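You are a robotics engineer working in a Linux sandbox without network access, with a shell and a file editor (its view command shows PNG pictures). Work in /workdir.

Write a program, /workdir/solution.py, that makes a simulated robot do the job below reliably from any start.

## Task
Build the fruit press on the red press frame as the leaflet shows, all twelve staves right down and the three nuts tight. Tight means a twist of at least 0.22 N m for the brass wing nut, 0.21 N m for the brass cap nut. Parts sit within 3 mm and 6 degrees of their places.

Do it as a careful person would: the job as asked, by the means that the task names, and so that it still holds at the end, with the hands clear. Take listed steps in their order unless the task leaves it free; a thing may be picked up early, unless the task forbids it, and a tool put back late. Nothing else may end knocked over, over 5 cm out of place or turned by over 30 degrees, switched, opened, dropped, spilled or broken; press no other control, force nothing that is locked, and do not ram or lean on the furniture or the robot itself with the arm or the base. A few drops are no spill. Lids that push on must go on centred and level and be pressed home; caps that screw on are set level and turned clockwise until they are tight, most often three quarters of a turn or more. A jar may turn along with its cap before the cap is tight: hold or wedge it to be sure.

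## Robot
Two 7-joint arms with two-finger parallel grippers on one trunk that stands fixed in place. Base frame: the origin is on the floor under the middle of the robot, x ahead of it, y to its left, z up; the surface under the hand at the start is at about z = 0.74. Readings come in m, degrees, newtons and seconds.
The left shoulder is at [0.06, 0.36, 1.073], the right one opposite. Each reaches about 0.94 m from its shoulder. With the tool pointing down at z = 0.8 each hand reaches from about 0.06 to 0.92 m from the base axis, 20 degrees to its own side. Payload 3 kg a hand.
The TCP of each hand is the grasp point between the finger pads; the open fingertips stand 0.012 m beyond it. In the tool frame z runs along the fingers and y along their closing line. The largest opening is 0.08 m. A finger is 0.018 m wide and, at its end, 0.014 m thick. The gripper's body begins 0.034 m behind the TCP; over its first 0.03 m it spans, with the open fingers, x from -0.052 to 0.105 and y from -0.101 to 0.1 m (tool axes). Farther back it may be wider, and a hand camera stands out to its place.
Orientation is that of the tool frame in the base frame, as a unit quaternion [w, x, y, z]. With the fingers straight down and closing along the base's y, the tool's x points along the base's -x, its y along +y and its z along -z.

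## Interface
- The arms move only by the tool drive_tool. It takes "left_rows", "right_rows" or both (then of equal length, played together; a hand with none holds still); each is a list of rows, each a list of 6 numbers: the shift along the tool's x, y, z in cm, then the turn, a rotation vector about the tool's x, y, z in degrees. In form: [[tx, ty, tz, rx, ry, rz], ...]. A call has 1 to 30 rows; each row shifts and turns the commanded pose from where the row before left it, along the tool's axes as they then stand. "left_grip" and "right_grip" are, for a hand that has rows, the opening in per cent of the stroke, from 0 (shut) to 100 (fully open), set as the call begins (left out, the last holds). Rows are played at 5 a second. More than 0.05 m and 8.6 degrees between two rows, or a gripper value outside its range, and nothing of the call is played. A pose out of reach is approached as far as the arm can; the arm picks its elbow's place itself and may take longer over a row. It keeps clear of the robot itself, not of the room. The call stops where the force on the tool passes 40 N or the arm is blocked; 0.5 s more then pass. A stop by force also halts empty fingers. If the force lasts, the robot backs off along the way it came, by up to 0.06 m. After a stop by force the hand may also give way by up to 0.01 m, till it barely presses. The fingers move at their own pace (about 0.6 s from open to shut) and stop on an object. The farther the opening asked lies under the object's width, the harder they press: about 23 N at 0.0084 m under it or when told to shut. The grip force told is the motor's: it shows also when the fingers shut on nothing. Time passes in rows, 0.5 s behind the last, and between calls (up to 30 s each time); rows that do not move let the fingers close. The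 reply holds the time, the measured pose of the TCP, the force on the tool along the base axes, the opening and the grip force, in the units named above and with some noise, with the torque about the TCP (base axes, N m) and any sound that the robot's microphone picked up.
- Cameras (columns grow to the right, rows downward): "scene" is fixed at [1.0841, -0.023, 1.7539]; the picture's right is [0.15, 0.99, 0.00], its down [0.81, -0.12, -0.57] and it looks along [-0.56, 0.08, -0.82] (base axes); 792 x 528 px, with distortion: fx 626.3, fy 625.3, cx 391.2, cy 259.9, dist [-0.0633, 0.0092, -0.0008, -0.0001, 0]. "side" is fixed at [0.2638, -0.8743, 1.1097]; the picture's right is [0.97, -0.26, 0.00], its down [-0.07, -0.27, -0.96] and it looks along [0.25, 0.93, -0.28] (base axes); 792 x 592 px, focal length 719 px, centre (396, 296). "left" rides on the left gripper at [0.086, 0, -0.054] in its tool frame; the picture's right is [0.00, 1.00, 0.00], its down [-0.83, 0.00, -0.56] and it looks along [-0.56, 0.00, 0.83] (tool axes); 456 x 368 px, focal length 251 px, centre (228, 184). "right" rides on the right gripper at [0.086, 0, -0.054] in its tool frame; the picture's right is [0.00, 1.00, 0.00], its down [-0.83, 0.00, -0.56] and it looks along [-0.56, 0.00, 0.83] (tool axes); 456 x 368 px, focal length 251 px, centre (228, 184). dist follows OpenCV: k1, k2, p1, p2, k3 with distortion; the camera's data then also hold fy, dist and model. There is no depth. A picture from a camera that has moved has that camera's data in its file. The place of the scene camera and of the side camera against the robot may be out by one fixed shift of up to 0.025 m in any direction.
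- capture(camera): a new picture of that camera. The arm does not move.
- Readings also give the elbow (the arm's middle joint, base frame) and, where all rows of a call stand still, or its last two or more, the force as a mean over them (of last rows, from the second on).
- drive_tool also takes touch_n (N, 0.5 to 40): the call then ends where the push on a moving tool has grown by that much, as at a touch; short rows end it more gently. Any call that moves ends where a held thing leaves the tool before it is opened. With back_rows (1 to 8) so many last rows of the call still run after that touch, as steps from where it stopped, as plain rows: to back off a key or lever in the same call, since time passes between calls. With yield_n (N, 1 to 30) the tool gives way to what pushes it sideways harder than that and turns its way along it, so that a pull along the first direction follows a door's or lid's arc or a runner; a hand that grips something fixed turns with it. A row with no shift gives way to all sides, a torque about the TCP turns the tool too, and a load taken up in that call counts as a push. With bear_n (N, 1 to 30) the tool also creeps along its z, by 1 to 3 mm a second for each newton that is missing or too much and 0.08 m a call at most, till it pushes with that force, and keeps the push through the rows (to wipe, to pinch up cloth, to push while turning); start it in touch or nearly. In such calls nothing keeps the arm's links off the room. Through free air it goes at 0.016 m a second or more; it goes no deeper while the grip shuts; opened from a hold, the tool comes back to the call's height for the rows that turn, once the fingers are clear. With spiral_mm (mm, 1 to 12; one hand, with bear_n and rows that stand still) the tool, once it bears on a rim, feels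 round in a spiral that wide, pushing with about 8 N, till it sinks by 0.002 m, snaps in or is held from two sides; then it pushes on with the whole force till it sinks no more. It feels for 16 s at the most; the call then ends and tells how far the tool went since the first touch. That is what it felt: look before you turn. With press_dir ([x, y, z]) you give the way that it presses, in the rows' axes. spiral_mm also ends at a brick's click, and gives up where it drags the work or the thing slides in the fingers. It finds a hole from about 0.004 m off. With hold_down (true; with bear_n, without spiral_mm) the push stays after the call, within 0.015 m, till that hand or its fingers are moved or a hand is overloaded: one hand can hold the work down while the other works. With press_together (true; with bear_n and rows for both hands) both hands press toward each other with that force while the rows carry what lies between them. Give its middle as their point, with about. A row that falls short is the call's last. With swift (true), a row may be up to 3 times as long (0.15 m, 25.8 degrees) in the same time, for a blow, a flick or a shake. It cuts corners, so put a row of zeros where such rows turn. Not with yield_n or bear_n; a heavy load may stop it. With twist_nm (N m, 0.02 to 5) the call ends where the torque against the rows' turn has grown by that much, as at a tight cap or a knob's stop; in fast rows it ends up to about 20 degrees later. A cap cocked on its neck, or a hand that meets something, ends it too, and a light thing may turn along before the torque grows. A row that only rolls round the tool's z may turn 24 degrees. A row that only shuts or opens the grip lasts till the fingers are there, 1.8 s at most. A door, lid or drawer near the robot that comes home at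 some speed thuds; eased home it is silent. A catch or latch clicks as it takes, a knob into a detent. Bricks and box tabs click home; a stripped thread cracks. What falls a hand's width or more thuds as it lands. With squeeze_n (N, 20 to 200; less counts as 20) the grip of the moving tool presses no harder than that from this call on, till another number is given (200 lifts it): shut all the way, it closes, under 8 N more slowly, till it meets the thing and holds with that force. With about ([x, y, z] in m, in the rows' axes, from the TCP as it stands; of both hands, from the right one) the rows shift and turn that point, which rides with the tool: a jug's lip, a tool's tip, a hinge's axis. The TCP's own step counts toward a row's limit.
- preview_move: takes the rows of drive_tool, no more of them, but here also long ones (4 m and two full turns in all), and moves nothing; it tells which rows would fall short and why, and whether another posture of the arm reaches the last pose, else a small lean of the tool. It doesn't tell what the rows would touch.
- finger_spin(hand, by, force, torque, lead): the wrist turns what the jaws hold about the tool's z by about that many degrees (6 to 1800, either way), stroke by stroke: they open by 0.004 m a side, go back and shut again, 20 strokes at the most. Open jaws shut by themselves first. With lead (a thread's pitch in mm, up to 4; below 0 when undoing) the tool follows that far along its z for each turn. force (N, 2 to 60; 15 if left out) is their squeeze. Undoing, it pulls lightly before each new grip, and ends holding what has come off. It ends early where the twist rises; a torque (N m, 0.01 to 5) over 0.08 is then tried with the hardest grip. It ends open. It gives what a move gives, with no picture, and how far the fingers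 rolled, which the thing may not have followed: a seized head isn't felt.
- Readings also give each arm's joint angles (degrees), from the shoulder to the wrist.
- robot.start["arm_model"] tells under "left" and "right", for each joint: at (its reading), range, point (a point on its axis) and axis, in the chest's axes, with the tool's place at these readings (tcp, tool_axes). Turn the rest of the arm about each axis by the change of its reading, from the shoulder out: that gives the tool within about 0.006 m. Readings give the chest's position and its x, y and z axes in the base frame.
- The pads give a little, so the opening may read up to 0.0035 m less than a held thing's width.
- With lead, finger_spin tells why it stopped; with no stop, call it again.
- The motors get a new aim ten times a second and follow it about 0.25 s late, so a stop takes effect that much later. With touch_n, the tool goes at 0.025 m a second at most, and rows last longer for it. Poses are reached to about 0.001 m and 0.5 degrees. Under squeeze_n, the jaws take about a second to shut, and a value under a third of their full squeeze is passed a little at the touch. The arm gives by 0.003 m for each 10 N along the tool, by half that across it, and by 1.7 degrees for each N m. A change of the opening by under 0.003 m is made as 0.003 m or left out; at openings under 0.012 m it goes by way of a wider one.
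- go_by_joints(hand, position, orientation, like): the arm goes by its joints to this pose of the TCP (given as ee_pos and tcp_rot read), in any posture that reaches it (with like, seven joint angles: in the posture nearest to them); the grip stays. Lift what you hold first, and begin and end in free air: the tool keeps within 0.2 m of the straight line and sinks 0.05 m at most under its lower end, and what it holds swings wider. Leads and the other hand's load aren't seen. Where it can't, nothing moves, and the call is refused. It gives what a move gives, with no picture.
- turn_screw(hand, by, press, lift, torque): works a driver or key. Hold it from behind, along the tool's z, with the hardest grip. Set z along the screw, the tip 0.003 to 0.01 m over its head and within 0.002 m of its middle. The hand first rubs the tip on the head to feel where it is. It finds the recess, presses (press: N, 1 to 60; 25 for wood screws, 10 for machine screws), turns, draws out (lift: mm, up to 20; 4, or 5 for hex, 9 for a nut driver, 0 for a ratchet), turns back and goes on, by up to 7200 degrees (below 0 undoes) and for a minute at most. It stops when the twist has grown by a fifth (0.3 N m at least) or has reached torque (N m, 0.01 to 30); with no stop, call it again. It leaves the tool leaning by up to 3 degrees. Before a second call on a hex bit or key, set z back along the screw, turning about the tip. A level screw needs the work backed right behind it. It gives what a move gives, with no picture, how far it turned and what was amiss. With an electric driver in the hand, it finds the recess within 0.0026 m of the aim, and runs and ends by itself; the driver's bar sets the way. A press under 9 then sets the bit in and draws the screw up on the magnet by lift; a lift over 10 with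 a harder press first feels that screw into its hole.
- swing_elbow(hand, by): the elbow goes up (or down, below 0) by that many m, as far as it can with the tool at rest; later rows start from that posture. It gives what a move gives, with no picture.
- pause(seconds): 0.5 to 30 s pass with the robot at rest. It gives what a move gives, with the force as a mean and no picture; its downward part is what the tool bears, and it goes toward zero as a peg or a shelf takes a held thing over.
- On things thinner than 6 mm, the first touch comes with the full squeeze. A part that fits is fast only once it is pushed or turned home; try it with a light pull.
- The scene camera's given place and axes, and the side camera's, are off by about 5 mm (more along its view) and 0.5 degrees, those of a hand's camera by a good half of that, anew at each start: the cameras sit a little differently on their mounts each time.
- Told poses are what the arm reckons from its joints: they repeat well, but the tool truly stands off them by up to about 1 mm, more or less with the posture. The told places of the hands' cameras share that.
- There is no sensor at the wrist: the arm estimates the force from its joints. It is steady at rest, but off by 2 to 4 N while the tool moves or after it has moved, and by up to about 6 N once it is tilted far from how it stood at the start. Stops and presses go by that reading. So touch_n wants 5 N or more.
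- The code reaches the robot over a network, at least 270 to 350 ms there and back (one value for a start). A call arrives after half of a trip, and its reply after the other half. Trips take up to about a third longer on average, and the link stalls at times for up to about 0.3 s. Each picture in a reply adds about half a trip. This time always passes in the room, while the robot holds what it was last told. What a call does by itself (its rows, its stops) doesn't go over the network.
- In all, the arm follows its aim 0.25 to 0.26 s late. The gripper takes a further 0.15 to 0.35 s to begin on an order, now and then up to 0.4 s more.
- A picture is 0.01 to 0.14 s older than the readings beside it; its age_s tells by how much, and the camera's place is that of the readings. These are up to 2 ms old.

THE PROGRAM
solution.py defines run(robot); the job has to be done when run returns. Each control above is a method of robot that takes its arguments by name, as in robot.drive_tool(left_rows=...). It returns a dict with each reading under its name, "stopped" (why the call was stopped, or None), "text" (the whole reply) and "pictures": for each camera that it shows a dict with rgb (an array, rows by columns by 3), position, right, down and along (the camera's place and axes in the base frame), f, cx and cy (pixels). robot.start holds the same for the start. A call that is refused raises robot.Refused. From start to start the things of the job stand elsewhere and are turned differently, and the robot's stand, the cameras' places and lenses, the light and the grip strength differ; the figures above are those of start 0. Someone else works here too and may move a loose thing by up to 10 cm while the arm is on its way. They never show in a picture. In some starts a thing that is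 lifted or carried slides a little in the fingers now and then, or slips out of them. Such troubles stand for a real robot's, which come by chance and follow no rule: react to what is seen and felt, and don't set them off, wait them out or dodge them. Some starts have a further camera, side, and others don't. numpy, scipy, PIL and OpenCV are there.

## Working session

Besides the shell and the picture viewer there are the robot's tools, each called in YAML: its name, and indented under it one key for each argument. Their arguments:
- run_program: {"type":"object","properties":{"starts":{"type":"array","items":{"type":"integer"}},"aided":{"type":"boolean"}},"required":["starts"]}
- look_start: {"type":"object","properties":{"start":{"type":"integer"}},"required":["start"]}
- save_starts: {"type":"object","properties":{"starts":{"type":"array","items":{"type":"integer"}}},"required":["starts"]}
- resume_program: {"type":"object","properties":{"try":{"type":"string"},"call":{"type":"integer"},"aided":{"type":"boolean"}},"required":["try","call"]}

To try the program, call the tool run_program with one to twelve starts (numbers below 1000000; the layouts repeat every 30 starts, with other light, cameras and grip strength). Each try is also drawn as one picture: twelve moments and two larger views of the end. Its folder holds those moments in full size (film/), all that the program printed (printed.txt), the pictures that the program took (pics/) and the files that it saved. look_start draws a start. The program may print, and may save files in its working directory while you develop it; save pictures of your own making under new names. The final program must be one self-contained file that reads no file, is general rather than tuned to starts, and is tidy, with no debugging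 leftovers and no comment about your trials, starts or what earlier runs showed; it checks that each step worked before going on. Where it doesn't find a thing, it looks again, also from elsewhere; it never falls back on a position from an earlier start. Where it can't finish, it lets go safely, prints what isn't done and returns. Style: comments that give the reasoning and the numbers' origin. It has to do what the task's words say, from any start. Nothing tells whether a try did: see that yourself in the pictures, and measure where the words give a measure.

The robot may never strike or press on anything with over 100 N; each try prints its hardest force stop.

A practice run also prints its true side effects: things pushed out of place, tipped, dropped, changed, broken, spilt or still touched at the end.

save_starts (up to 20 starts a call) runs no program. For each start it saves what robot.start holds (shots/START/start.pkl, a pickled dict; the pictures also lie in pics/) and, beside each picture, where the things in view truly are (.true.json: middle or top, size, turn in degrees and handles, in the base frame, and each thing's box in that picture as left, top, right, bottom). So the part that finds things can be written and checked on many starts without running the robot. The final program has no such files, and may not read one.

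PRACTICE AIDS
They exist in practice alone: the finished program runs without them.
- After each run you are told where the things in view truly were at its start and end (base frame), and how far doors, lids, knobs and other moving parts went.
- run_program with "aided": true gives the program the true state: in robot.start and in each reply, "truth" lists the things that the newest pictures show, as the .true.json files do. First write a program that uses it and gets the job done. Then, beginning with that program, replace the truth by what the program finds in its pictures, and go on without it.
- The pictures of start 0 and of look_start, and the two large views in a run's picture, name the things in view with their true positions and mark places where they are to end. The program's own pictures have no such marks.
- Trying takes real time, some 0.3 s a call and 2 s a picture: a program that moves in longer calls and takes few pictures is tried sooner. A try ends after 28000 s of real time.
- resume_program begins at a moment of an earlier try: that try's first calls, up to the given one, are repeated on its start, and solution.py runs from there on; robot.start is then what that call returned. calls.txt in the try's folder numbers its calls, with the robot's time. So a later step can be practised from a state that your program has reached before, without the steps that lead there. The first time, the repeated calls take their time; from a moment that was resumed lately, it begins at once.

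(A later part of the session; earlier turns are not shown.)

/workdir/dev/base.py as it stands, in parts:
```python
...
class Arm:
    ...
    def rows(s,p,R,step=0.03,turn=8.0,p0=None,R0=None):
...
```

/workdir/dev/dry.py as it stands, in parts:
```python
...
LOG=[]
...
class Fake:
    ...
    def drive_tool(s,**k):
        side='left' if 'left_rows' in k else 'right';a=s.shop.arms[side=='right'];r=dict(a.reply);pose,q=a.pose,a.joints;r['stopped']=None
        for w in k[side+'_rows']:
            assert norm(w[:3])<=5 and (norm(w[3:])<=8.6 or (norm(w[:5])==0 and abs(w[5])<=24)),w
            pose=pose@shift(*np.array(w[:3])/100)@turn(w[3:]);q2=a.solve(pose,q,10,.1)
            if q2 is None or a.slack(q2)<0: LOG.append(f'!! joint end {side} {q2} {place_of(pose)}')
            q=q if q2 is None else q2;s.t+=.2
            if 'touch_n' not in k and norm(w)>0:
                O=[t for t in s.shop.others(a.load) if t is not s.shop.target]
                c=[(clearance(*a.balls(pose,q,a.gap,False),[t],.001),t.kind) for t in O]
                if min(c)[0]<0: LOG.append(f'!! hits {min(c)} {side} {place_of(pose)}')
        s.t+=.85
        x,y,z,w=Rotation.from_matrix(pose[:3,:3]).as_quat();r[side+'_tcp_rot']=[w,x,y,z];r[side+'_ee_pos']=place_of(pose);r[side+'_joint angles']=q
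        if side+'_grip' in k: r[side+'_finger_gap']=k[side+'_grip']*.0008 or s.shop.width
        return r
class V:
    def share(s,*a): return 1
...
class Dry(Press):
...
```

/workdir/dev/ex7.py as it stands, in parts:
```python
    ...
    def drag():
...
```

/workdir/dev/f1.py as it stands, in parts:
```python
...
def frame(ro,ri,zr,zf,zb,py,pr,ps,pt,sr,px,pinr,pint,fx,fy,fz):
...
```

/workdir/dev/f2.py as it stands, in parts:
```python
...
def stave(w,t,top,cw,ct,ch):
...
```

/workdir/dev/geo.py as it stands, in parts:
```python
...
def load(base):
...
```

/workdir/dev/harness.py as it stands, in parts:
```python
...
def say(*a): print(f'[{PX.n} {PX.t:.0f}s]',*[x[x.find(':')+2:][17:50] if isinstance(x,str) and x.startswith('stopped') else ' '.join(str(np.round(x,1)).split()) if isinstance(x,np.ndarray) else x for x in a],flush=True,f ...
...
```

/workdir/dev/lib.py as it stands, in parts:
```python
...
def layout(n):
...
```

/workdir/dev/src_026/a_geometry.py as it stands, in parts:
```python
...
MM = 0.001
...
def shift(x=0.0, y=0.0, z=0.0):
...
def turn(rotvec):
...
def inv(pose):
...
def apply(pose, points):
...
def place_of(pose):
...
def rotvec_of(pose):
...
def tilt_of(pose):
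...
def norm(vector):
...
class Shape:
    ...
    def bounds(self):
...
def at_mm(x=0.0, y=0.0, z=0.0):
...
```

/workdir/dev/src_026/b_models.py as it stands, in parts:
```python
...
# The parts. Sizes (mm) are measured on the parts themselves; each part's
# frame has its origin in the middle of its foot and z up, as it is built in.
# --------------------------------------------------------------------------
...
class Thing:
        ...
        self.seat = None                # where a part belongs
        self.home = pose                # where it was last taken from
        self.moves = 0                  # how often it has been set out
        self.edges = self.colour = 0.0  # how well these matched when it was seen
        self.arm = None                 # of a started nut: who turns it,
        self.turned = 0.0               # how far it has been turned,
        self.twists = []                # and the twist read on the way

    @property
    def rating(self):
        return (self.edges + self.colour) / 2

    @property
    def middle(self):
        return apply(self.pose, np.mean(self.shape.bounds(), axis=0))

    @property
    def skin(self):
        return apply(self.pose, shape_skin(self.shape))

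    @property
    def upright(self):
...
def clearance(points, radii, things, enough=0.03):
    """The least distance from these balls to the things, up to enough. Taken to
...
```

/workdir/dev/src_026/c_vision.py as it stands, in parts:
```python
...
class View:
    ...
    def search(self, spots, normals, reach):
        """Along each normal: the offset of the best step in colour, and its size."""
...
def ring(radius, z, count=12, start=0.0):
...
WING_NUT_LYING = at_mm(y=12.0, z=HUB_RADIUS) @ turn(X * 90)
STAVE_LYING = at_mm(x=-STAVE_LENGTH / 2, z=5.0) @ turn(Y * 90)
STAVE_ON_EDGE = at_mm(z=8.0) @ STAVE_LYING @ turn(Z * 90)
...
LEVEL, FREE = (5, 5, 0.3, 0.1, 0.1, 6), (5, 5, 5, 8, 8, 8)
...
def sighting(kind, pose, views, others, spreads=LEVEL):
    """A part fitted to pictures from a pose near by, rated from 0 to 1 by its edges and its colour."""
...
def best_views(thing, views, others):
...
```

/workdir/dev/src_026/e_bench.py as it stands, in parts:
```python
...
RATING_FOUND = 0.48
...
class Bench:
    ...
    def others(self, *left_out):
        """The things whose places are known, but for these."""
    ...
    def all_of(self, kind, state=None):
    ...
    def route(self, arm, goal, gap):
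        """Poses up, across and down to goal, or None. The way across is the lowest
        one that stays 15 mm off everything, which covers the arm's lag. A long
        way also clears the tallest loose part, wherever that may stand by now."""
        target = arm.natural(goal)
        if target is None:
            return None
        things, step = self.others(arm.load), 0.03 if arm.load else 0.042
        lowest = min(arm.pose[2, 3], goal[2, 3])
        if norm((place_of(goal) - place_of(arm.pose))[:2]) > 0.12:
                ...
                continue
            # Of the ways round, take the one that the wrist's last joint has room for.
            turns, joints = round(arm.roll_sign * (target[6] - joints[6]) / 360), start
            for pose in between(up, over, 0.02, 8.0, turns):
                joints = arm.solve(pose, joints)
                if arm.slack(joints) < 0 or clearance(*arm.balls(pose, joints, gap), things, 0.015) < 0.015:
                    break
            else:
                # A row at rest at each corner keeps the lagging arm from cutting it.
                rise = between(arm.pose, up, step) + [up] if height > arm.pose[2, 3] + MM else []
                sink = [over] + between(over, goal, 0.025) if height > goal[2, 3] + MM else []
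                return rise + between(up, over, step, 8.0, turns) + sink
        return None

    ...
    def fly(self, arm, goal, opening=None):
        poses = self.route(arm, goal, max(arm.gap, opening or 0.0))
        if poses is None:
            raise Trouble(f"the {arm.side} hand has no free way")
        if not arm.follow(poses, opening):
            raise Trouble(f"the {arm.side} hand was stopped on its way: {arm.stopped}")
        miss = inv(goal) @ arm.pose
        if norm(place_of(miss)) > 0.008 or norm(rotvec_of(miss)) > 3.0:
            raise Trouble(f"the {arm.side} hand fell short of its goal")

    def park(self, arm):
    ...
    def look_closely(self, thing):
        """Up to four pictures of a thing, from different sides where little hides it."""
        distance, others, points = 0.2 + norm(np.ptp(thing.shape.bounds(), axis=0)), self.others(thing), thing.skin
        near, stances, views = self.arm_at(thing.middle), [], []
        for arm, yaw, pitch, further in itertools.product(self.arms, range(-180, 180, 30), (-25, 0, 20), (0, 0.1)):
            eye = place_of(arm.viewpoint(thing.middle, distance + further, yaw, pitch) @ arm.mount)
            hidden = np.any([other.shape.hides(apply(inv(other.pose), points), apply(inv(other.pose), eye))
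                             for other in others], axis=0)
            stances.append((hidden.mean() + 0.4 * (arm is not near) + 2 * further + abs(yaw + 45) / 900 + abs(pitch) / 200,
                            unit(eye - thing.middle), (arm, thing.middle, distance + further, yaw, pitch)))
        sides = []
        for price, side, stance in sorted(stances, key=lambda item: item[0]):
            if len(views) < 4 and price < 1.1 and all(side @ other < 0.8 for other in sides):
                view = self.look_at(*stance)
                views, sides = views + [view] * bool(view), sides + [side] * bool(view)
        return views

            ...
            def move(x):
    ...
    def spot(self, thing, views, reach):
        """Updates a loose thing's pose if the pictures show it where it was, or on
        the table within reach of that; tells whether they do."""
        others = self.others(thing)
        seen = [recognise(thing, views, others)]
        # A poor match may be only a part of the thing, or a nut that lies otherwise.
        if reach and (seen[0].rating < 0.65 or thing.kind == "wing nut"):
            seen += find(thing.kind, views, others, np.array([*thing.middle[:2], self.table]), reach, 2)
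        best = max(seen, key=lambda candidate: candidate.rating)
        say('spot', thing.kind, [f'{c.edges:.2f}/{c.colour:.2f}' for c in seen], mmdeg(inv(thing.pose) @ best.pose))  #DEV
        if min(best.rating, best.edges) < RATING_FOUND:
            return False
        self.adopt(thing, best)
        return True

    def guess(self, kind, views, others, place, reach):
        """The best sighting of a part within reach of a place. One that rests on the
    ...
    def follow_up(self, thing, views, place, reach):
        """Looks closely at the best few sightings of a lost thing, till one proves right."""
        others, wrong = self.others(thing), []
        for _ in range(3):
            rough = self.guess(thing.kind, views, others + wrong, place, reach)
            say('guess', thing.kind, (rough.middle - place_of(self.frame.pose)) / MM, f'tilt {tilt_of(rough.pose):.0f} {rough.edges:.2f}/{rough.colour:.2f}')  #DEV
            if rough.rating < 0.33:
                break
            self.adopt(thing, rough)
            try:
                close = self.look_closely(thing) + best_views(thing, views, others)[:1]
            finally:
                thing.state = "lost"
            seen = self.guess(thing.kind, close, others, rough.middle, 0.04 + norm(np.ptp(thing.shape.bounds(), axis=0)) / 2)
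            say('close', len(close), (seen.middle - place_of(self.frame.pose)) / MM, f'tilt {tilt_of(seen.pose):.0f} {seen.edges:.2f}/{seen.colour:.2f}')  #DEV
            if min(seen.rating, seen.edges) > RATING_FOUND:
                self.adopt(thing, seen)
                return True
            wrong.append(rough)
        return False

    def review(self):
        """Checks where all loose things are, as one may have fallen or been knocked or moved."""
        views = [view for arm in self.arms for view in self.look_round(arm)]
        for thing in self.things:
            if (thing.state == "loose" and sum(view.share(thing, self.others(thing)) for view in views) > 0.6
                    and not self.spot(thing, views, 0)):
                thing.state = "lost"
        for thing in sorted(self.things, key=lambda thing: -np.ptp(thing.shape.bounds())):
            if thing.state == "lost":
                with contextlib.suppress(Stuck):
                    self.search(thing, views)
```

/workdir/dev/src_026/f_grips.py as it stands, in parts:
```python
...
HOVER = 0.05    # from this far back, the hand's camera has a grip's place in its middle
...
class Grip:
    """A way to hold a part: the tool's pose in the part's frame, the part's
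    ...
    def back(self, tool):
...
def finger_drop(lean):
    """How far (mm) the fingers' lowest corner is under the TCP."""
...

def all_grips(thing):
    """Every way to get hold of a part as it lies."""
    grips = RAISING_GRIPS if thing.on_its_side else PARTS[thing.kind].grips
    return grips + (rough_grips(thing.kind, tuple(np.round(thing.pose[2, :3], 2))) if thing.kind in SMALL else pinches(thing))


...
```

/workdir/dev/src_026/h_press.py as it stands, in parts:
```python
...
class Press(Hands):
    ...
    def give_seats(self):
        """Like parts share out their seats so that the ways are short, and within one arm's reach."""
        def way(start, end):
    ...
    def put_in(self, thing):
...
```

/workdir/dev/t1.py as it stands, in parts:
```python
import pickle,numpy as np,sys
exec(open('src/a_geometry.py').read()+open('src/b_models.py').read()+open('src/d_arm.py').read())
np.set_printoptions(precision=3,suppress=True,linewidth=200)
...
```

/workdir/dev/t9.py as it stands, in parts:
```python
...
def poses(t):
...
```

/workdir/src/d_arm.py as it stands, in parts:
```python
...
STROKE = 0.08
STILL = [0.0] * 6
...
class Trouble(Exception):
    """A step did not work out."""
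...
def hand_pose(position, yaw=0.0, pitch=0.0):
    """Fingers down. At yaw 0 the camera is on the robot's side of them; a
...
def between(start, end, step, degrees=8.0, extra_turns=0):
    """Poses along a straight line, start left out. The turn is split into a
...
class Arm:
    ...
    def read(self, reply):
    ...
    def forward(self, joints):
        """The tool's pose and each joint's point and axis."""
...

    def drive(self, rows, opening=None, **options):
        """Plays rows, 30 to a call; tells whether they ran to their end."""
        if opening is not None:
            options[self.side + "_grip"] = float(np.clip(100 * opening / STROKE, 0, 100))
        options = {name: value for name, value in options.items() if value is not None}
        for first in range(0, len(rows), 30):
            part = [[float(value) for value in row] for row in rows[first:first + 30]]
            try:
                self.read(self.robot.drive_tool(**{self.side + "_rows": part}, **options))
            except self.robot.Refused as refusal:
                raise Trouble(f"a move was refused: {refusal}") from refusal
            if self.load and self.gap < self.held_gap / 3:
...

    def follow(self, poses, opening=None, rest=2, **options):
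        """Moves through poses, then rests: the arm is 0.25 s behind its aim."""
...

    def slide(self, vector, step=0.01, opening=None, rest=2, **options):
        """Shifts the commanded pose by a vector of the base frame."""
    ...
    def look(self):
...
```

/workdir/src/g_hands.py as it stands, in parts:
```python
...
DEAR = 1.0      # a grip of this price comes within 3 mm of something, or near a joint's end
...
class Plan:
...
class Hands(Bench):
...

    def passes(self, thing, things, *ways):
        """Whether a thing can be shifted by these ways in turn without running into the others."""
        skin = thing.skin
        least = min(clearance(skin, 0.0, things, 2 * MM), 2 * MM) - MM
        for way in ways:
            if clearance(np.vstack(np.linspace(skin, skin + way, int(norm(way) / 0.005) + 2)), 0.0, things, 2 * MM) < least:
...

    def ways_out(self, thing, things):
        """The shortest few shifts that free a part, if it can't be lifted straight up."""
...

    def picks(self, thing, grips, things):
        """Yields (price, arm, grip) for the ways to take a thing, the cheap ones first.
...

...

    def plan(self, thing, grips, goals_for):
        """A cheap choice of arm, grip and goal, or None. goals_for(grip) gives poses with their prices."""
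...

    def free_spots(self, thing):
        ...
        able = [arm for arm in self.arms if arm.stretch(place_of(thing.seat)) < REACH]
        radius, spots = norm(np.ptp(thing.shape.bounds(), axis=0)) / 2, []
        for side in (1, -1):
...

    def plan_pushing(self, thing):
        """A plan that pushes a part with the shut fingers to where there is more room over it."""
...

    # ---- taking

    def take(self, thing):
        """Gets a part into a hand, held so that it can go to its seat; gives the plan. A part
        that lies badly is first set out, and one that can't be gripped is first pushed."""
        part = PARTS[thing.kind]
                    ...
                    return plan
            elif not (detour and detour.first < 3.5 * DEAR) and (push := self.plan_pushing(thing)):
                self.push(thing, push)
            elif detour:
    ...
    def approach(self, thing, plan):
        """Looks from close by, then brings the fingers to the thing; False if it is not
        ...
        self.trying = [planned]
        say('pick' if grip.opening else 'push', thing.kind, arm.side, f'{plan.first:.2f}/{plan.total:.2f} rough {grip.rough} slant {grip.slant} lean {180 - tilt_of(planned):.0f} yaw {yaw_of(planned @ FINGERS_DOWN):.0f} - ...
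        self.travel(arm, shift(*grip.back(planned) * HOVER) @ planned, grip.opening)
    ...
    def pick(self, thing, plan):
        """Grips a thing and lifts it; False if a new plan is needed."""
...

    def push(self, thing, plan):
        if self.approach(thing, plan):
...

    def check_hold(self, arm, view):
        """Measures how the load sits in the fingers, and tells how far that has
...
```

```bash
cd /workdir; for a in "52 212 246" "52 298 345" "57 281 360"; do set -- $a; awk -v a=$2 -v b=$3 '{n=substr($1,2)+0} n>=a && n<=b' runs/026_start$1/say.txt | grep -v "spot stave\|spot cage\|spot head\|spot handle\|spot cap\|clear" | cut -c1-170; echo; done; grep -h "^.*pick .*rough True" -A3 runs/026*/say.txt | grep "pick\|grasp" | cut -c1-130
```

```text
[212 548s] inspect head [ 1.1 1.3 -0.2 0.1 -0.1 -0.1] e0.85 c0.81
[212 548s] pick collar right 0.63/0.72 rough True slant False lean 20 yaw -10 -> 45 tilt 0 -> 20 
[214 557s] spot collar ['0.82/0.75'] [ 0.1 -1.4 -0.1 -0. -0. -0. ]
[217 564s] grasp [-0.2 0.2 -0.8] gap 0.0 of 0.0240 [ 2.2 -1.8 1.4] 26.9
[219 569s] TROUBLE the collar could not be gripped
[239 607s] spot wing nut ['0.73/0.76'] [-0.4 0.4 0.9 -0. 0.8 0. ]
[239 607s] spot wing nut ['0.65/0.74'] [-0.9 -0.1 0.3 0. 0.6 -0. ]
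[239 607s] spot collar ['0.09/0.00'] [-3.4 9.7 -0. -0. -0. -0. ]
[239 607s] spot collar ['0.66/0.76'] [ 0.3 0.7 -0.3 0. 0. -4. ]
[239 607s] guess collar [ 162.7 -139.5 4.8] tilt 0 0.77/0.71
[246 633s] close 4 [ 162.3 -141.5 4.8] tilt 0 0.74/0.67
[246 633s] pick collar right 0.06/1.07 rough False slant False lean 0 yaw 30 -> 90 tilt 0 -> 0 

[298 755s] inspect collar [-0.3 0.1 0.1 0. -0. -0.1] e0.70 c0.57
[298 755s] pick wing nut left 1.17/1.49 rough True slant False lean 0 yaw -46 -> -135 tilt 90 -> 90 
[300 762s] spot wing nut ['0.81/0.83', '0.81/0.82'] [ 1. -0. -1. 0. -0.2 0. ]
[303 769s] grasp [ 0.2 0.1 -0.1] gap 0.0 of 0.0109 [ 1. -1.5 1.1] 22.6
[305 774s] TROUBLE the wing nut could not be gripped
[324 809s] spot wing nut ['0.05/0.00'] [-14.6 0. 2.1 -0.8 5.6 -17. ]
[324 809s] spot wing nut ['0.66/0.74'] [ 0. 0.2 0.2 0. 0.8 -0. ]
[324 809s] guess wing nut [-110.7 65.6 8.4] tilt 90 0.76/0.73
[332 836s] close 5 [-112. 64.7 9.2] tilt 90 0.73/0.65
[332 836s] pick wing nut right 1.27/1.56 rough True slant False lean 48 yaw 130 -> 135 tilt 90 -> 22 
[334 849s] spot wing nut ['0.75/0.88', '0.75/0.88'] [ 0.1 -0.7 -0.3 -0. -0.6 17. ]
[337 857s] grasp [ 0.1 -0.7 -0.8] gap 0.0386 of 0.0410 [2.9 0.5 1.2] 33.4
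[341 868s] hold wing nut [-0.2 -0.8 0.5 -1.8 -1.7 1.2] match 0.70 0.70 gap 0.0386
[341 868s] landing 0.17 tilt 22 lean 22
[343 874s] set down [-0.5 -0.5 -2.8] [0.1 0.3 7.3] None

[281 732s] inspect collar [ 0.3 -0.1 0.5 0. 0. -0.1] e0.74 c0.51
[281 732s] pick wing nut left 1.11/1.41 rough True slant False lean 0 yaw -99 -> -135 tilt 90 -> 90 
[283 741s] spot wing nut ['0.76/0.86', '0.76/0.86'] [ 0.1 -0.2 -0.3 0. -0.6 0. ]
[286 749s] grasp [-0.4 -0.6 0.1] gap 0.0 of 0.0109 [0. 1.2 0.1] 28.9
[288 754s] TROUBLE the wing nut could not be gripped
[307 790s] spot wing nut ['0.04/0.00'] [ 13.9 0. 2.1 0.6 -3.9 -17. ]
[307 790s] spot wing nut ['0.81/0.77'] [ 0.2 -0.5 -0.2 0. 0.3 -0. ]
[307 790s] guess wing nut [-131.5 76. 8.2] tilt 90 0.75/0.67
[315 816s] close 5 [-131.9 75.4 7.8] tilt 90 0.79/0.66
[315 816s] pick wing nut right 1.75/2.07 rough True slant False lean 0 yaw -34 -> 45 tilt 90 -> 90 
[318 834s] spot wing nut ['0.79/0.49', '0.78/0.48'] [ 0.2 -0.1 -0. 0. -0.2 -17. ]
[321 842s] grasp [0.2 0.2 0.2] gap 0.01 of 0.0163 [-0.9 -0.1 -0.6] 40.2
[325 854s] hold wing nut [-1.5 0.7 0.1 0.1 0.1 0.9] match 0.30 0.30 gap 0.01
[325 854s] landing 0.8 tilt 90 lean 0
[327 859s] set down [ 0.1 -0.2 -0.5] [-3.4 -1. -1.6] None
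[330 864s] spot wing nut ['0.38/0.57', '0.83/0.84'] [ 12.2 0.2 17.7 6. -40.8 -16.2]
[330 864s] pick wing nut right 0.35/0.42 rough False slant False lean 20 yaw 73 -> -45 tilt 90 -> 22 
[332 868s] spot wing nut ['0.81/0.86', '0.81/0.86'] [ 0.8 -0.2 0.2 0.1 -0.6 -17. ]
[335 876s] grasp [-0.1 0.5 0.8] gap 0.0 of 0.0412 [-1.9 -0.1 -1.9] 30.5
[337 880s] TROUBLE the wing nut could not be gripped
[357 918s] spot wing nut ['0.19/0.00'] [12.1 0.1 2.2 0. 0.6 0. ]
[357 918s] spot wing nut ['0.80/0.78'] [ 0. 0.3 0.3 -0. -0.5 -0. ]
[357 918s] guess wing nut [ -29.4 -512.5 11.6] tilt 0 0.75/0.40

[694 1758s] pick wing nut right 1.17/1.22 rough True slant False lean 0 yaw -115 -> 45 tilt 0 -> 0 
[700 1778s] grasp [ 0.5 -0.3 0.4] gap 0.0151 of 0.0169 [-0.8 0.2 0.6] 27.9
[204 528s] pick collar left 2.13/2.25 rough True slant False lean 34 yaw 70 -> -0 tilt 0 -> 22 
[222 583s] pick collar left 2.08/2.20 rough True slant False lean 34 yaw 70 -> -0 tilt 0 -> 22 
[239 634s] pick collar left 2.07/2.20 rough True slant False lean 34 yaw 70 -> -0 tilt 1 -> 22 
[256 683s] pick collar left 2.04/2.17 rough True slant False lean 34 yaw 70 -> -0 tilt 0 -> 22 
[273 733s] pick collar right 0.91/1.06 rough True slant False lean 10 yaw 30 -> -0 tilt 0 -> 10 
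[279 758s] grasp [0.1 1.3 0.2] gap 0.0211 of 0.0240 [ 0.1 -0.6 1.3] 39.2
[302 807s] pick collar left 2.94/3.07 rough True slant False lean 34 yaw 60 -> 0 tilt 1 -> 22 
[320 857s] pick collar left 2.92/3.05 rough True slant False lean 34 yaw 80 -> -0 tilt 0 -> 22 
[325 878s] grasp [-0.2 0.4 0.3] gap 0.0211 of 0.0240 [-0.1 -0.3 0.7] 39.6
[502 1237s] pick wing nut left 1.17/1.35 rough True slant False lean 0 yaw -69 -> -45 tilt 90 -> 90 
[507 1253s] grasp [ 0.3 -0.5 0.5] gap 0.0102 of 0.0109 [0.6 1. 1.6] 38.9
[226 577s] pick collar left 1.56/1.80 rough True slant True lean 34 yaw -160 -> 0 tilt 0 -> 22 
[231 596s] grasp [-0.5 -0.5 0.1] gap 0.0213 of 0.0240 [-0.2 -0.9 1.2] 27.1
[269 688s] pick wing nut left 1.12/1.44 rough True slant False lean 0 yaw -92 -> -135 tilt 90 -> 90 
[274 704s] grasp [ 0.5 0. -0.3] gap 0.01 of 0.0109 [ 0.2 -0.5 2.9] 26.6
[410 979s] pick wing nut right 1.61/1.86 rough True slant False lean 10 yaw 44 -> 45 tilt 90 -> 90 
[416 1000s] grasp [ 0.6 -0.7 0. ] gap 0.0124 of 0.0131 [-1.1 1.1 1.3] 26.8
[194 510s] pick collar right 0.68/0.91 rough True slant False lean 10 yaw 110 -> -0 tilt 0 -> 10 
[219 580s] pick collar left 1.12/1.26 rough True slant False lean 20 yaw -80 -> -45 tilt 0 -> 20 
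[225 627s] grasp [0.7 0.2 0.7] gap 0.0228 of 0.0240 [ 1.9 -0.9 1.7] 29.9
[274 744s] pick wing nut right 1.93/2.32 rough True slant False lean 0 yaw -51 -> -90 tilt 90 -> 90 
[280 763s] grasp [-0.4 -0.2 0.1] gap 0.0099 of 0.0163 [-0.6 -1.9 1.7] 29.9
[420 1053s] pick wing nut left 1.50/1.68 rough True slant False lean 48 yaw -156 -> -45 tilt 0 -> 22 
[426 1075s] grasp [-0.3 0.4 -0.2] gap 0.0403 of 0.0417 [-1.3 -0.2 2. ] 29.4
[22 42s] pick collar right 1.69/1.91 rough True slant True lean 48 yaw 150 -> -45 tilt 0 -> 22 
[27 79s] grasp [ 0.2 0. -0.6] gap 0.0221 of 0.0240 [-0.4 1.5 -0.1] 37.1
[51 138s] pick wing nut left 1.66/2.04 rough True slant False lean 10 yaw -122 -> 45 tilt 90 -> 90 
[57 165s] grasp [-0.1 -0.4 0.6] gap 0.012 of 0.0131 [-1.8 0.6 1.3] 37.5
[356 904s] pick collar right 1.85/1.94 rough True slant False lean 0 yaw -2 -> 45 tilt 0 -> 0 
[361 922s] grasp [-0.6 0.1 -0.2] gap 0.0211 of 0.0240 [ 0.6 -0.8 0.4] 36.8
[514 1241s] pick wing nut left 1.73/1.88 rough True slant False lean 34 yaw 162 -> -45 tilt 0 -> 22 
[519 1260s] grasp [-0.9 0.3 0.4] gap 0.0403 of 0.0417 [-2.7 2. 0.2] 37.0
[212 548s] pick collar right 0.63/0.72 rough True slant False lean 20 yaw -10 -> 45 tilt 0 -> 20 
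[217 564s] grasp [-0.2 0.2 -0.8] gap 0.0 of 0.0240 [ 2.2 -1.8 1.4] 26.9
[298 755s] pick wing nut left 1.17/1.49 rough True slant False lean 0 yaw -46 -> -135 tilt 90 -> 90 
[303 769s] grasp [ 0.2 0.1 -0.1] gap 0.0 of 0.0109 [ 1. -1.5 1.1] 22.6
[332 836s] pick wing nut right 1.27/1.56 rough True slant False lean 48 yaw 130 -> 135 tilt 90 -> 22 
[337 857s] grasp [ 0.1 -0.7 -0.8] gap 0.0386 of 0.0410 [2.9 0.5 1.2] 33.4
[466 1120s] pick wing nut left 1.79/2.15 rough True slant False lean 10 yaw -124 -> 45 tilt 90 -> 90 
[473 1152s] grasp [ 0.5 -0.3 0.1] gap 0.012 of 0.0131 [ 1. -1.6 1. ] 34.3
[212 561s] pick collar left 0.62/0.73 rough True slant False lean 10 yaw -60 -> -45 tilt 0 -> 10 
[218 584s] grasp [ 0.8 -0.1 -0.8] gap 0.0228 of 0.0240 [0.2 0.4 0.5] 39.4
[239 627s] pick collar left 1.32/1.50 rough True slant True lean 48 yaw 160 -> 0 tilt 0 -> 22 
[244 642s] grasp [-1. -1.1 0.1] gap 0.0212 of 0.0240 [-0.7 1. 1.5] 40.2
[281 732s] pick wing nut left 1.11/1.41 rough True slant False lean 0 yaw -99 -> -135 tilt 90 -> 90 
[286 749s] grasp [-0.4 -0.6 0.1] gap 0.0 of 0.0109 [0. 1.2 0.1] 28.9
[315 816s] pick wing nut right 1.75/2.07 rough True slant False lean 0 yaw -34 -> 45 tilt 90 -> 90 
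[321 842s] grasp [0.2 0.2 0.2] gap 0.01 of 0.0163 [-0.9 -0.1 -0.6] 40.2
[483 1197s] pick wing nut left 2.01/2.52 rough True slant False lean 34 yaw -160 -> -90 tilt 90 -> 90 
[489 1223s] grasp [-0.1 -0.1 0.5] gap 0.0404 of 0.0416 [0. 0.9 1.7] 40.2
```

```bash
cd /workdir; awk '{n=substr($1,2)+0} n>=204 && n<=325' runs/026_start32/say.txt | grep -v clear | cut -c1-130 | head -44; cat > dev/tw.py <<'E'
import sys,glob,re,numpy as np
for d in sorted(glob.glob(f'/workdir/runs/{sys.argv[1]}*')):
    out=[];T=[];g=0
    def flush():
        if T:
            a=np.array(T);free=a[a[:,0]<2137,1];b=free.mean() if len(free) else 0
            hot=a[:,1]-b;k=np.argmax((np.convolve(hot,[1,1,1],'same')>.45)&(a[:,0]>1990))
            out.append(f'{kind[:3]} n{len(a)} b{b:+.2f} rise@{a[k,0]:.0f} end{a[-1,0]:.0f} last3 {hot[-3:].mean():.2f} all {hot[k:].mean():.2f}')
            T.clear()
    for l in open(d+'/say.txt'):
        if '] started' in l: flush();kind=l.split()[3]
        if '] grasp' in l: g=l.split()[-1]
        m=re.search(r'\] turn (-?\d+) T (\S+)',l)
        if m: T.append((float(m[1]),float(m[2])))
    flush();print(d[-8:],'grip',g,' | '.join(out))
E
python dev/tw.py 026
```

```text
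[204 528s] inspect stave [ 0.5 0.8 -0.1 -0. -0. 0.2] e0.71 c0.79
[204 528s] pick collar left 2.13/2.25 rough True slant False lean 34 yaw 70 -> -0 tilt 0 -> 22 
[207 548s] spot collar ['0.77/0.01'] [-0.1 0.3 0.2 0. -0. 8. ]
[213 559s] guess collar [ 71.8 159. 4.3] tilt 0 0.82/0.73
[222 583s] close 5 [ 71.7 159.4 4.4] tilt 0 0.82/0.67
[222 583s] pick collar left 2.08/2.20 rough True slant False lean 34 yaw 70 -> -0 tilt 0 -> 22 
[224 599s] spot collar ['0.79/0.02'] [-0.1 -0.3 0.1 -0. -0. -8. ]
[230 610s] guess collar [ 71.6 158.8 4.3] tilt 0 0.81/0.74
[239 634s] close 5 [ 71.9 159.3 4.2] tilt 1 0.83/0.68
[239 634s] pick collar left 2.07/2.20 rough True slant False lean 34 yaw 70 -> -0 tilt 1 -> 22 
[241 648s] spot collar ['0.79/0.01'] [-0.3 -0.3 0.2 0. -0. 0.4]
[247 659s] guess collar [ 71.9 159.1 4.1] tilt 0 0.83/0.74
[256 683s] close 5 [ 71.5 159.2 4.5] tilt 0 0.80/0.66
[256 683s] pick collar left 2.04/2.17 rough True slant False lean 34 yaw 70 -> -0 tilt 0 -> 22 
[258 698s] spot collar ['0.80/0.01'] [-0.1 -0.2 0.2 0. -0. 4. ]
[264 709s] guess collar [ 71.8 159. 5.2] tilt 171 0.84/0.79
[273 733s] close 5 [ 71.8 159.3 4.7] tilt 1 0.84/0.67
[273 733s] pick collar right 0.91/1.06 rough True slant False lean 10 yaw 30 -> -0 tilt 0 -> 10 
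[276 751s] spot collar ['0.72/0.63'] [-0.7 -0.7 0.1 0. -0. 0. ]
[279 758s] grasp [0.1 1.3 0.2] gap 0.0211 of 0.0240 [ 0.1 -0.6 1.3] 39.2
[282 766s] hold collar [-0.2 -0. 0.6 -0.1 0.4 0. ] match 0.92 0.92 gap 0.0211
[282 766s] landing 0.08 tilt 10 lean 0
[284 771s] set down [ 0.2 -0.3 -0.2] [-0.3 -1. 2.2] None
[287 775s] spot collar ['0.70/0.68'] [ 1. -0.3 0.2 0. -0. -0. ]
[287 775s] pick head right 0.03/0.12 rough False slant False lean 0 yaw 4 -> -0 tilt 0 -> 0 
[289 779s] spot head ['0.88/0.90'] [10.2 -0.2 -0.2 -0. 0. -0.1]
[289 779s] pick head right 0.03/0.12 rough False slant False lean 0 yaw 4 -> -0 tilt 0 -> 0 
[291 781s] spot head ['0.87/0.90'] [ 0.4 0.4 0.2 0.1 -0. -0. ]
[294 788s] grasp [ 0.3 -0.2 0.2] gap 0.0099 of 0.0100 [-1.4 -1. 3. ] 38.9
[297 796s] hold head [-0. -0. 0.2 -0.2 -0.3 0. ] match 0.86 0.86 gap 0.0099
[297 796s] aim [-0. -0. -0.3] [0. 0. 0.1] 0.82 375
[299 802s] lowered [-0.5 -0.2 -0.2 -0.3 0.1 0. ] [ 0.3 0.8 -1.7] tool changed by as much as was as
[302 807s] inspect head [-0.4 -0.1 -0.4 -0. 0. 0. ] e0.84 c0.82
[302 807s] pick collar left 2.94/3.07 rough True slant False lean 34 yaw 60 -> 0 tilt 1 -> 22 
[305 821s] spot collar ['0.77/0.03'] [-0.3 -0.4 0.1 0. -0. 0.2]
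[311 832s] guess collar [ 71.6 158.8 4. ] tilt 0 0.82/0.75
[320 857s] close 5 [ 71.7 159.2 4.4] tilt 0 0.83/0.72
[320 857s] pick collar left 2.92/3.05 rough True slant False lean 34 yaw 80 -> -0 tilt 0 -> 22 
[322 871s] spot collar ['0.79/0.34', '0.79/0.34', '0.26/0.26'] [-0.3 0. 0.2 0. -0. -0. ]
[325 878s] grasp [-0.2 0.4 0.3] gap 0.0211 of 0.0240 [-0.1 -0.3 0.7] 39.6
start100 grip 24.0 win n51 b-0.05 rise@2201 end2230 last3 0.52 all 0.40 | win n49 b-0.09 rise@2202 end2225 last3 0.49 all 0.41 | cap n198 b-0.13 rise@2171 end3141 last3 0.19 all 0.16
_start31 grip 28.3 win n58 b-0.18 rise@2183 end2224 last3 0.53 all 0.36 | win n57 b+0.05 rise@2213 end2242 last3 0.52 all 0.39 | cap n86 b-0.14 rise@2165 end2440 last3 0.32 all 0.26
_start32 grip 39.1 win n57 b-0.03 rise@2195 end2219 last3 0.46 all 0.37 | win n48 b-0.02 rise@2195 end2218 last3 0.40 all 0.32 | cap n39 b-0.01 rise@2165 end2188 last3 0.41 all 0.36
_start38 grip 27.4 win n47 b+0.09 rise@2196 end2213 last3 0.43 all 0.36 | win n52 b-0.01 rise@2207 end2242 last3 0.47 all 0.35 | cap n105 b-0.07 rise@2160 end2585 last3 0.25 all 0.23
_start39 grip 30.0 win n49 b+0.05 rise@2201 end2225 last3 0.47 all 0.39 | win n48 b+0.06 rise@2195 end2218 last3 0.46 all 0.37 | cap n41 b+0.04 rise@2165 end2201 last3 0.40 all 0.35
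_start43 grip 22.8 
_start45 grip 37.0 win n48 b-0.09 rise@2195 end2218 last3 0.45 all 0.38 | win n57 b-0.14 rise@2195 end2218 last3 0.45 all 0.39 | cap n44 b-0.10 rise@2159 end2218 last3 0.38 all 0.35
_start52 grip 34.4 win n51 b-0.03 rise@2195 end2218 last3 0.44 all 0.37 | win n48 b+0.15 rise@2076 end2219 last3 0.48 all 0.11 | cap n49 b-0.01 rise@2165 end2219 last3 0.43 all 0.31
_start57 grip 40.0 win n48 b+0.11 rise@2201 end2219 last3 0.46 all 0.41 | win n49 b+0.15 rise@2189 end2224 last3 0.57 all 0.38 | cap n46 b+0.12 rise@2154 end2231 last3 0.35 all 0.33
_start64 grip 22.7 
```

```bash
cd /workdir; python - <<'E'
p='src/d_arm.py';s=open(p).read()
a=s.index('    def drive(self, rows');b=s.index('    def follow(self')
s=s[:a]+'''    def order(self, control, **options):
        """One call of the robot. Fingers that have all but shut have lost their load."""
        try:
            self.read(getattr(self.robot, control)(**options))
        except self.robot.Refused as refusal:
            raise Trouble(f"a move was refused: {refusal}") from refusal
        if self.load and self.gap < self.held_gap / 3:
            lost, self.load = self.load, None
            lost.state = "lost"
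            raise Trouble(f"the {lost.kind} slipped out of the {self.side} hand")

    def drive(self, rows, opening=None, **options):
        """Plays rows, 30 to a call; tells whether they ran to their end."""
        if opening is not None:
            options[self.side + "_grip"] = float(np.clip(100 * opening / STROKE, 0, 100))
        options = {name: value for name, value in options.items() if value is not None}
        for first in range(0, len(rows), 30):
            options[self.side + "_rows"] = [[float(value) for value in row] for row in rows[first:first + 30]]
            self.order("drive_tool", **options)
            if self.stopped:
                return False
        return True

    def raise_elbow(self):
        """The arm picks its elbow's place itself, and that drifts from move to move. This brings
        back the natural posture, which the plans count on. A swing keeps the tool at rest but
        ends up to 50 mm short; going by the joints is exact, and safe for so short a way."""
        natural = self.natural(self.pose)

        def astray():
            return 0.0 if natural is None else norm(self.forward(natural)[1][3] - self.forward(self.joints)[1][3])

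        if astray() > 0.07:
            self.order("swing_elbow", hand=self.side, by=0.3)
        if 0.025 < astray() < 0.08:
            self.order("go_by_joints", hand=self.side, position=self.reply[self.side + "_ee_pos"],
                       orientation=self.reply[self.side + "_tcp_rot"], like=natural.tolist())

'''+s[b:]
open(p,'w').write(s)

p='src/e_bench.py';s=open(p).read()
s=s.replace('''        """Poses up, across and down to goal, or None. The way''','''        """Poses up and across to over goal, and those down to it; or None. The way''')
s=s.replace('''                # A row at rest at each corner keeps the lagging arm from cutting it.
''','''                # A row at rest at the corner keeps the lagging arm from cutting it.
''')
s=s.replace('''                sink = [over] + between(over, goal, 0.025) if height > goal[2, 3] + MM else []
                return rise + between(up, over, step, 8.0, turns) + sink
''','''                return rise + between(up, over, step, 8.0, turns), height > goal[2, 3] + MM
''')
s=s.replace('''        poses = self.route(arm, goal, max(arm.gap, opening or 0.0))
        if poses is None:
            raise Trouble(f"the {arm.side} hand has no free way")
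        if not arm.follow(poses, opening):
            raise Trouble(f"the {arm.side} hand was stopped on its way: {arm.stopped}")
        miss = inv(goal) @ arm.pose
        if norm(place_of(miss)) > 0.008 or norm(rotvec_of(miss)) > 3.0:
            raise Trouble(f"the {arm.side} hand fell short of its goal")
''','''        def leg(poses):
            if not arm.follow(poses, opening):
                raise Trouble(f"the {arm.side} hand was stopped on its way: {arm.stopped}")
            miss = inv(poses[-1]) @ arm.pose
            if norm(place_of(miss)) > 0.008 or norm(rotvec_of(miss)) > 3.0:
                raise Trouble(f"the {arm.side} hand fell short of its goal")

        across = self.route(arm, goal, max(arm.gap, opening or 0.0))
        if across is None:
            raise Trouble(f"the {arm.side} hand has no free way")
        leg(across)
        arm.raise_elbow()
        if arm.pose[2, 3] > goal[2, 3] + 2 * MM:
            leg(between(arm.pose, goal, 0.025))
''')
s=s.replace('''return rise + between(up, over, step, 8.0, turns), height > goal[2, 3] + MM''','''return rise + between(up, over, step, 8.0, turns)''')
s=s.replace('''        """Poses up and across to over goal, and those down to it; or None. The way across is the lowest
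        one that stays 15 mm off everything, which covers the arm's lag. A long
        way also clears the tallest loose part, wherever that may stand by now."""''','''        """Poses up and across to over goal, or None. The way across is the lowest
        one that stays 15 mm off everything, which covers the arm's lag. A long
        way also clears the tallest loose part, wherever that may stand by now."""''')
s=s.replace('''        if min(best.rating, best.edges) < RATING_FOUND:
            return False
''','''        # Steel may mirror any colour, so very good edges are enough.
        if min(best.rating, best.edges) < RATING_FOUND and best.edges < 0.72:
            return False
''')
s=s.replace('''            seen = self.guess(thing.kind, close, others, rough.middle, 0.04 + norm(np.ptp(thing.shape.bounds(), axis=0)) / 2)
''','''            seen = max(self.guess(thing.kind, close, others, rough.middle, 0.04 + thing.radius),
                       sighting(thing.kind, rough.pose, best_views(rough, close, others), others, FREE),
                       key=lambda candidate: candidate.rating)
''')
open(p,'w').write(s)

p='src/b_models.py';s=open(p).read()
s=s.replace('''    @property
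    def skin(self):''','''    @property
    def radius(self):
        return norm(np.ptp(self.shape.bounds(), axis=0)) / 2

    @property
    def skin(self):''')
open(p,'w').write(s)
p='src/e_bench.py';s=open(p).read()
s=s.replace('0.2 + norm(np.ptp(thing.shape.bounds(), axis=0)), self.others(thing)','0.2 + 2 * thing.radius, self.others(thing)').replace('key=lambda thing: -np.ptp(thing.shape.bounds())','key=lambda thing: -thing.radius')
open(p,'w').write(s)

p='src/g_hands.py';s=open(p).read()
s=s.replace('radius, spots = norm(np.ptp(thing.shape.bounds(), axis=0)) / 2, []','radius, spots = thing.radius, []')
s=s.replace('''    def passes(self, thing, things, *ways):
        """Whether a thing can be shifted by these ways in turn without running into the others."""
        skin = thing.skin
        least = min(clearance(skin, 0.0, things, 2 * MM), 2 * MM) - MM
''','''    def passes(self, thing, things, *ways, give=MM):
        """Whether a thing can be shifted by these ways in turn without running into the others."""
        skin = thing.skin
        least = min(clearance(skin, 0.0, things, 2 * MM), 2 * MM) - give
''')
a=s.index('    def picks(self');b=s.index('    def plan(self')
s=s[:a]+'''    def reaches(self, thing, grips, things):
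        """Yields (price, arm, grip) for the grips that an arm can get to, the cheap ones
        first. Dear grips are only worked out when the cheaper ones are used up."""
        waiting = []
        for grip in sorted(grips, key=lambda grip: grip.price):
            while waiting and waiting[0][0] < grip.price + 0.3:
                yield waiting.pop(0)
            tool = thing.pose @ grip.pose
            for arm in self.arms:
                price = grip.price + self.price(arm, tool, grip.opening, things, grip.back(tool), grip.out)
                if price < np.inf:
                    waiting.append((price + 0.15 * (arm is not self.active), arm, grip))
            waiting.sort(key=lambda pick: pick[0])
        yield from waiting

    def picks(self, thing, grips, things):
        """The same for taking a thing up. Failing a way out it is just pulled, and may work itself free."""
        if ways := self.ways_out(thing, things):
            grips = ([dataclasses.replace(grip, out=way) for grip in grips for way in ways]
                     + [dataclasses.replace(grip, price=grip.price + 2 * DEAR) for grip in grips])
        return self.reaches(thing, grips, things)

    def effort(self, thing, things):
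        """The price of taking a thing from among these things, in whatever way."""
        return next(self.picks(thing, all_grips(thing), things), [np.inf])[0]

'''+s[b:]
a=s.index('    def plan_pushing');b=s.index('    # ---- taking')
s=s[:a]+'''    def plan_dragging(self, thing):
        """A plan that slides a part along under the shut fingers' tips, to where it has more room."""
        things, ways = self.others(thing), []

        def room(way):
            over = thing.middle + way + np.outer((0.0, 0.04, 0.08, 0.14, 0.2), Z)
            return np.mean([clearance(point[None], 0.0, things, 0.13) for point in over])

        for along in ring(0.02, 0, 24):
            free = itertools.takewhile(lambda way: (thing.middle + way)[0] > self.frame.pose[0, 3] - 0.19
                                       and self.passes(thing, things, way, give=4 * MM), np.outer(range(1, 8), along))
            gains = [(room(way) - room(0 * way) - 0.07 * norm(way), way) for way in free]
            ways += [(gain, way) for gain, way in gains if 0.004 < gain >= max(gains, key=lambda item: item[0])[0]
                     or 0.004 < gain and abs(norm(way) - 0.04) < MM]
        stances = (grip for *_, grip in self.reaches(thing, fingertips_on(thing), things))
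        grips = [dataclasses.replace(grip, price=grip.price + 3 - 40 * gain, out=way)
                 for grip in itertools.islice(stances, 16) for gain, way in ways]
        for price, arm, grip in self.reaches(thing, grips, things):
            return Plan(arm, grip, shift(*grip.out) @ thing.pose, price, price)
        return None

'''+s[b:]
s=s.replace('''(push := self.plan_pushing(thing)):
                self.push(thing, push)''','''(slide := self.plan_dragging(thing)):
                self.drag(thing, slide)''').replace("is first pushed.","is first dragged.").replace("'pick' if grip.opening else 'push'","'pick' if grip.opening else 'drag'")
a=s.index('    def push(self');b=s.index('    def check_hold')
s=s[:a]+'''    def drag(self, thing, plan):
        """The pads have more friction on a part than the table has, if not by much: it may lag."""
        if not self.approach(thing, plan):
            return
        arm = plan.arm
        bearing = {"bear_n": 10, "press_dir": (-arm.pose[2, :3]).tolist()}
        arm.drive([STILL] * 5, **bearing)
        arm.slide(plan.grip.out, 0.005, rest=1, **bearing)
        say('dragged', (place_of(arm.pose) - place_of(plan.goal @ plan.grip.pose)) / MM, arm.force, arm.stopped)  #DEV
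        arm.slide(HOVER * Z, 0.012)
        self.missed += self.trying
        thing.pose = plan.goal
        if not self.spot(thing, [arm.look()], 0.1):
            self.search(thing)

'''+s[b:]
open(p,'w').write(s)

p='src/f_grips.py';s=open(p).read()
s=s.replace('''def all_grips(thing):''','''def fingertips_on(thing):
    """The ways to bring the shut fingers' tips to 2 mm over a part's top, or anywhere along a stave."""
    skin, grips = thing.skin, []
    points = apply(thing.pose, np.outer((8, 34, 60, 86, 112), Z * MM)) if thing.kind == "stave" else [thing.middle]
    for point, yaw, lean in itertools.product(points, range(0, 360, 30), (0, 20, -20, 34, 48)):
        apart = np.linalg.norm((skin - point)[:, :2], axis=1)
        top = skin[apart < apart.min() + 0.012, 2].max()
        tool = hand_pose((*point[:2], top + (finger_drop(lean) + 2) * MM), yaw, -lean)
        grips.append(Grip(inv(thing.pose) @ tool, 0.0, 0.0, abs(lean) / 200 + 3 * norm(point - thing.middle), lean > 20))
    return grips


def all_grips(thing):''')
open(p,'w').write(s)

p='dev/dry.py';s=open(p).read()
s=s.replace('''class V:''','''    def swing_elbow(s,hand,**k):
        a=s.shop.arms[hand=='right'];r=dict(a.reply);r[hand+'_joint angles']=a.natural(a.pose);r['stopped']=None;s.t+=2.5;return r
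    go_by_joints=swing_elbow
class V:''').replace("if 'touch_n' not in k and norm(w)>0:","if 'touch_n' not in k and norm(w)>0:")
open(p,'w').write(s)
E
cat > dev/cov.py <<'E'
"""cov.py kind zone first last: dry recovery of randomly placed drops"""
__name__='x';exec(open('/workdir/dev/dry.py').read())
kind,zone=sys.argv[1].replace('_',' '),sys.argv[2]
RESTS={'stave':[STAVE_LYING]*5+[STAVE_ON_EDGE],'collar':[np.eye(4)],'wing nut':[WING_NUT_LYING]*4+[np.eye(4)],'handle':[np.eye(4)],
 'cap nut':[np.eye(4),at_mm(z=23.7)@turn(X*180),at_mm(y=12,z=11.5)@turn(X*82)],'cage':[np.eye(4),at_mm(z=88)@turn(X*180),at_mm(y=44,z=77.3)@turn(X*90)@turn(Z*90)]}
def setup(seed):
    rng=np.random.default_rng(seed);n=seed%30;r=Fake(n);s=r.shop=Dry(r);s.things=layout(n).things;s.frame=s.things[2]
    for t in s.things:
        if t.kind=='leaflet': t.state='fixed'
    s.give_seats();order=['cage','stave','head','collar','wing nut','handle','cap nut'];t=s.all_of(kind)[rng.integers(len(s.all_of(kind)))]
    for o in s.things:
        if o.kind in order and o is not t and (order.index(o.kind)<order.index(kind) or o.kind==kind=='stave'): o.pose,o.state=o.seat,'built in'
    while 1:
        a=rng.uniform(0,6.28)
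        if zone=='table': p=(rng.uniform(-190,170),np.sign(t.seat[1,3]-s.frame.pose[1,3]+1e-9*rng.normal())*rng.uniform(0,290),0);
        if zone=='tray': p=(*rng.uniform(78,100)*np.array([np.cos(a),np.sin(a)]),45)
        if zone=='plate': p=(*rng.uniform(15,55)*np.array([np.cos(a),np.sin(a)]),154.6)
        if zone=='table' and np.hypot(*p[:2])<100: continue
        t.pose=s.frame.pose@at_mm(*p)@turn(Z*rng.uniform(0,360))@RESTS[kind][rng.integers(len(RESTS[kind]))]
        if clearance(t.skin+.6*MM*Z,0,s.others(t))>0: return s,r,t,p
if sys.argv[3]!='-':
  for seed in (range(int(sys.argv[3]),int(sys.argv[4])) if len(sys.argv)==5 else map(int,sys.argv[4:])):
    LOG.clear();t0=time.time();s,r,t,p=setup(seed);ti=tilt_of(t.pose);yw=np.degrees(np.arctan2(t.pose[1,2],t.pose[0,2]))
    try: s.put_in(t);res='ok'
    except Trouble as e: res='FAIL '+str(e)[:40]+str(((t.middle-place_of(s.frame.pose))*1000).round())
    print(seed,np.round(p).astype(int),f'tilt {ti:.0f} hd {yw:.0f} cpu {time.time()-t0:.0f}',res,*[l[0]+[w for w in l.split() if '/' in w][0][:3] for l in LOG if l[:4] in('pick','drag') and '/' in l],*list(dict.fromkeys(l[:40] for l in LOG if l.startswith('!!')))[:1],flush=True)
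    open(f'/tmp/cov{seed}.txt','w').write('\n'.join(LOG))
E
export OMP_NUM_THREADS=1; (timeout 560 python dev/cov.py stave table 0 20 > /tmp/o1.txt 2>&1 &) ; timeout 560 python dev/cov.py stave table 20 40 > /tmp/o2.txt 2>&1; sleep 5; cat /tmp/o1.txt /tmp/o2.txt
```

```text
0 [-178  -51    0] tilt 90 hd -49 cpu 4 ok p0.7 p0.7
1 [-138   90    0] tilt 90 hd 152 cpu 6 ok p1.0 p0.0 !! joint end right [  83.661 -102.896  -
2 [-125   -6    0] tilt 90 hd -60 cpu 4 ok p0.9 p0.8
3 [-132  -33    0] tilt 90 hd 141 cpu 5 ok p0.6 p0.0
4 [ 161 -176    0] tilt 90 hd 136 cpu 8 ok p1.3 p0.4 p0.0
5 [ 98 -93   0] tilt 90 hd -72 cpu 4 ok p1.9 p0.0
6 [-146  247    0] tilt 90 hd 3 cpu 4 ok p1.0 p0.0
7 [ 89 -87   0] tilt 90 hd -46 cpu 4 ok p0.7 p0.0
8 [-120 -123    0] tilt 90 hd 92 cpu 8 ok p1.3 p0.5 p0.0
9 [-82  81   0] tilt 90 hd -78 cpu 3 ok p0.9 p0.0
20 [ 165 -130    0] tilt 90 hd -130 cpu 10 ok p1.9 p0.6 p0.7
21 [153 128   0] tilt 90 hd -124 cpu 3 ok p1.0 p0.0
22 [-158 -133    0] tilt 90 hd -4 cpu 9 ok p1.5 p0.5 p0.0
23 [-112  137    0] tilt 90 hd 149 cpu 7 ok p1.3 p0.6 p0.0
24 [105  77   0] tilt 90 hd 73 cpu 10 ok d2.5 d2.9 p1.7 p0.0
25 [-112   -1    0] tilt 90 hd 70 cpu 7 ok d2.0 p0.7 p0.0
Traceback (most recent call last):
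  File "/workdir/dev/cov.py", line 23, in <module>
    LOG.clear();t0=time.time();s,r,t,p=setup(seed);ti=tilt_of(t.pose);yw=np.degrees(np.arctan2(t.pose[1,2],t.pose[0,2]))
                                       ~~~~~^^^^^^
  File "/workdir/dev/cov.py", line 10, in setup
    s.give_seats();order=['cage','stave','head','collar','wing nut','handle','cap nut'];t=s.all_of(kind)[rng.integers(len(s.all_of(kind)))]
    ~~~~~~~~~~~~^^
  File "/workdir/src/h_press.py", line 68, in give_seats
    for k, seat in zip(*optimize.linear_sum_assignment(ways)):
                        ~~~~~~~~~~~~~~~~~~~~~~~~~~~~~~^^^^^^
ValueError: expected a matrix (2-D array), got a 1 array
```

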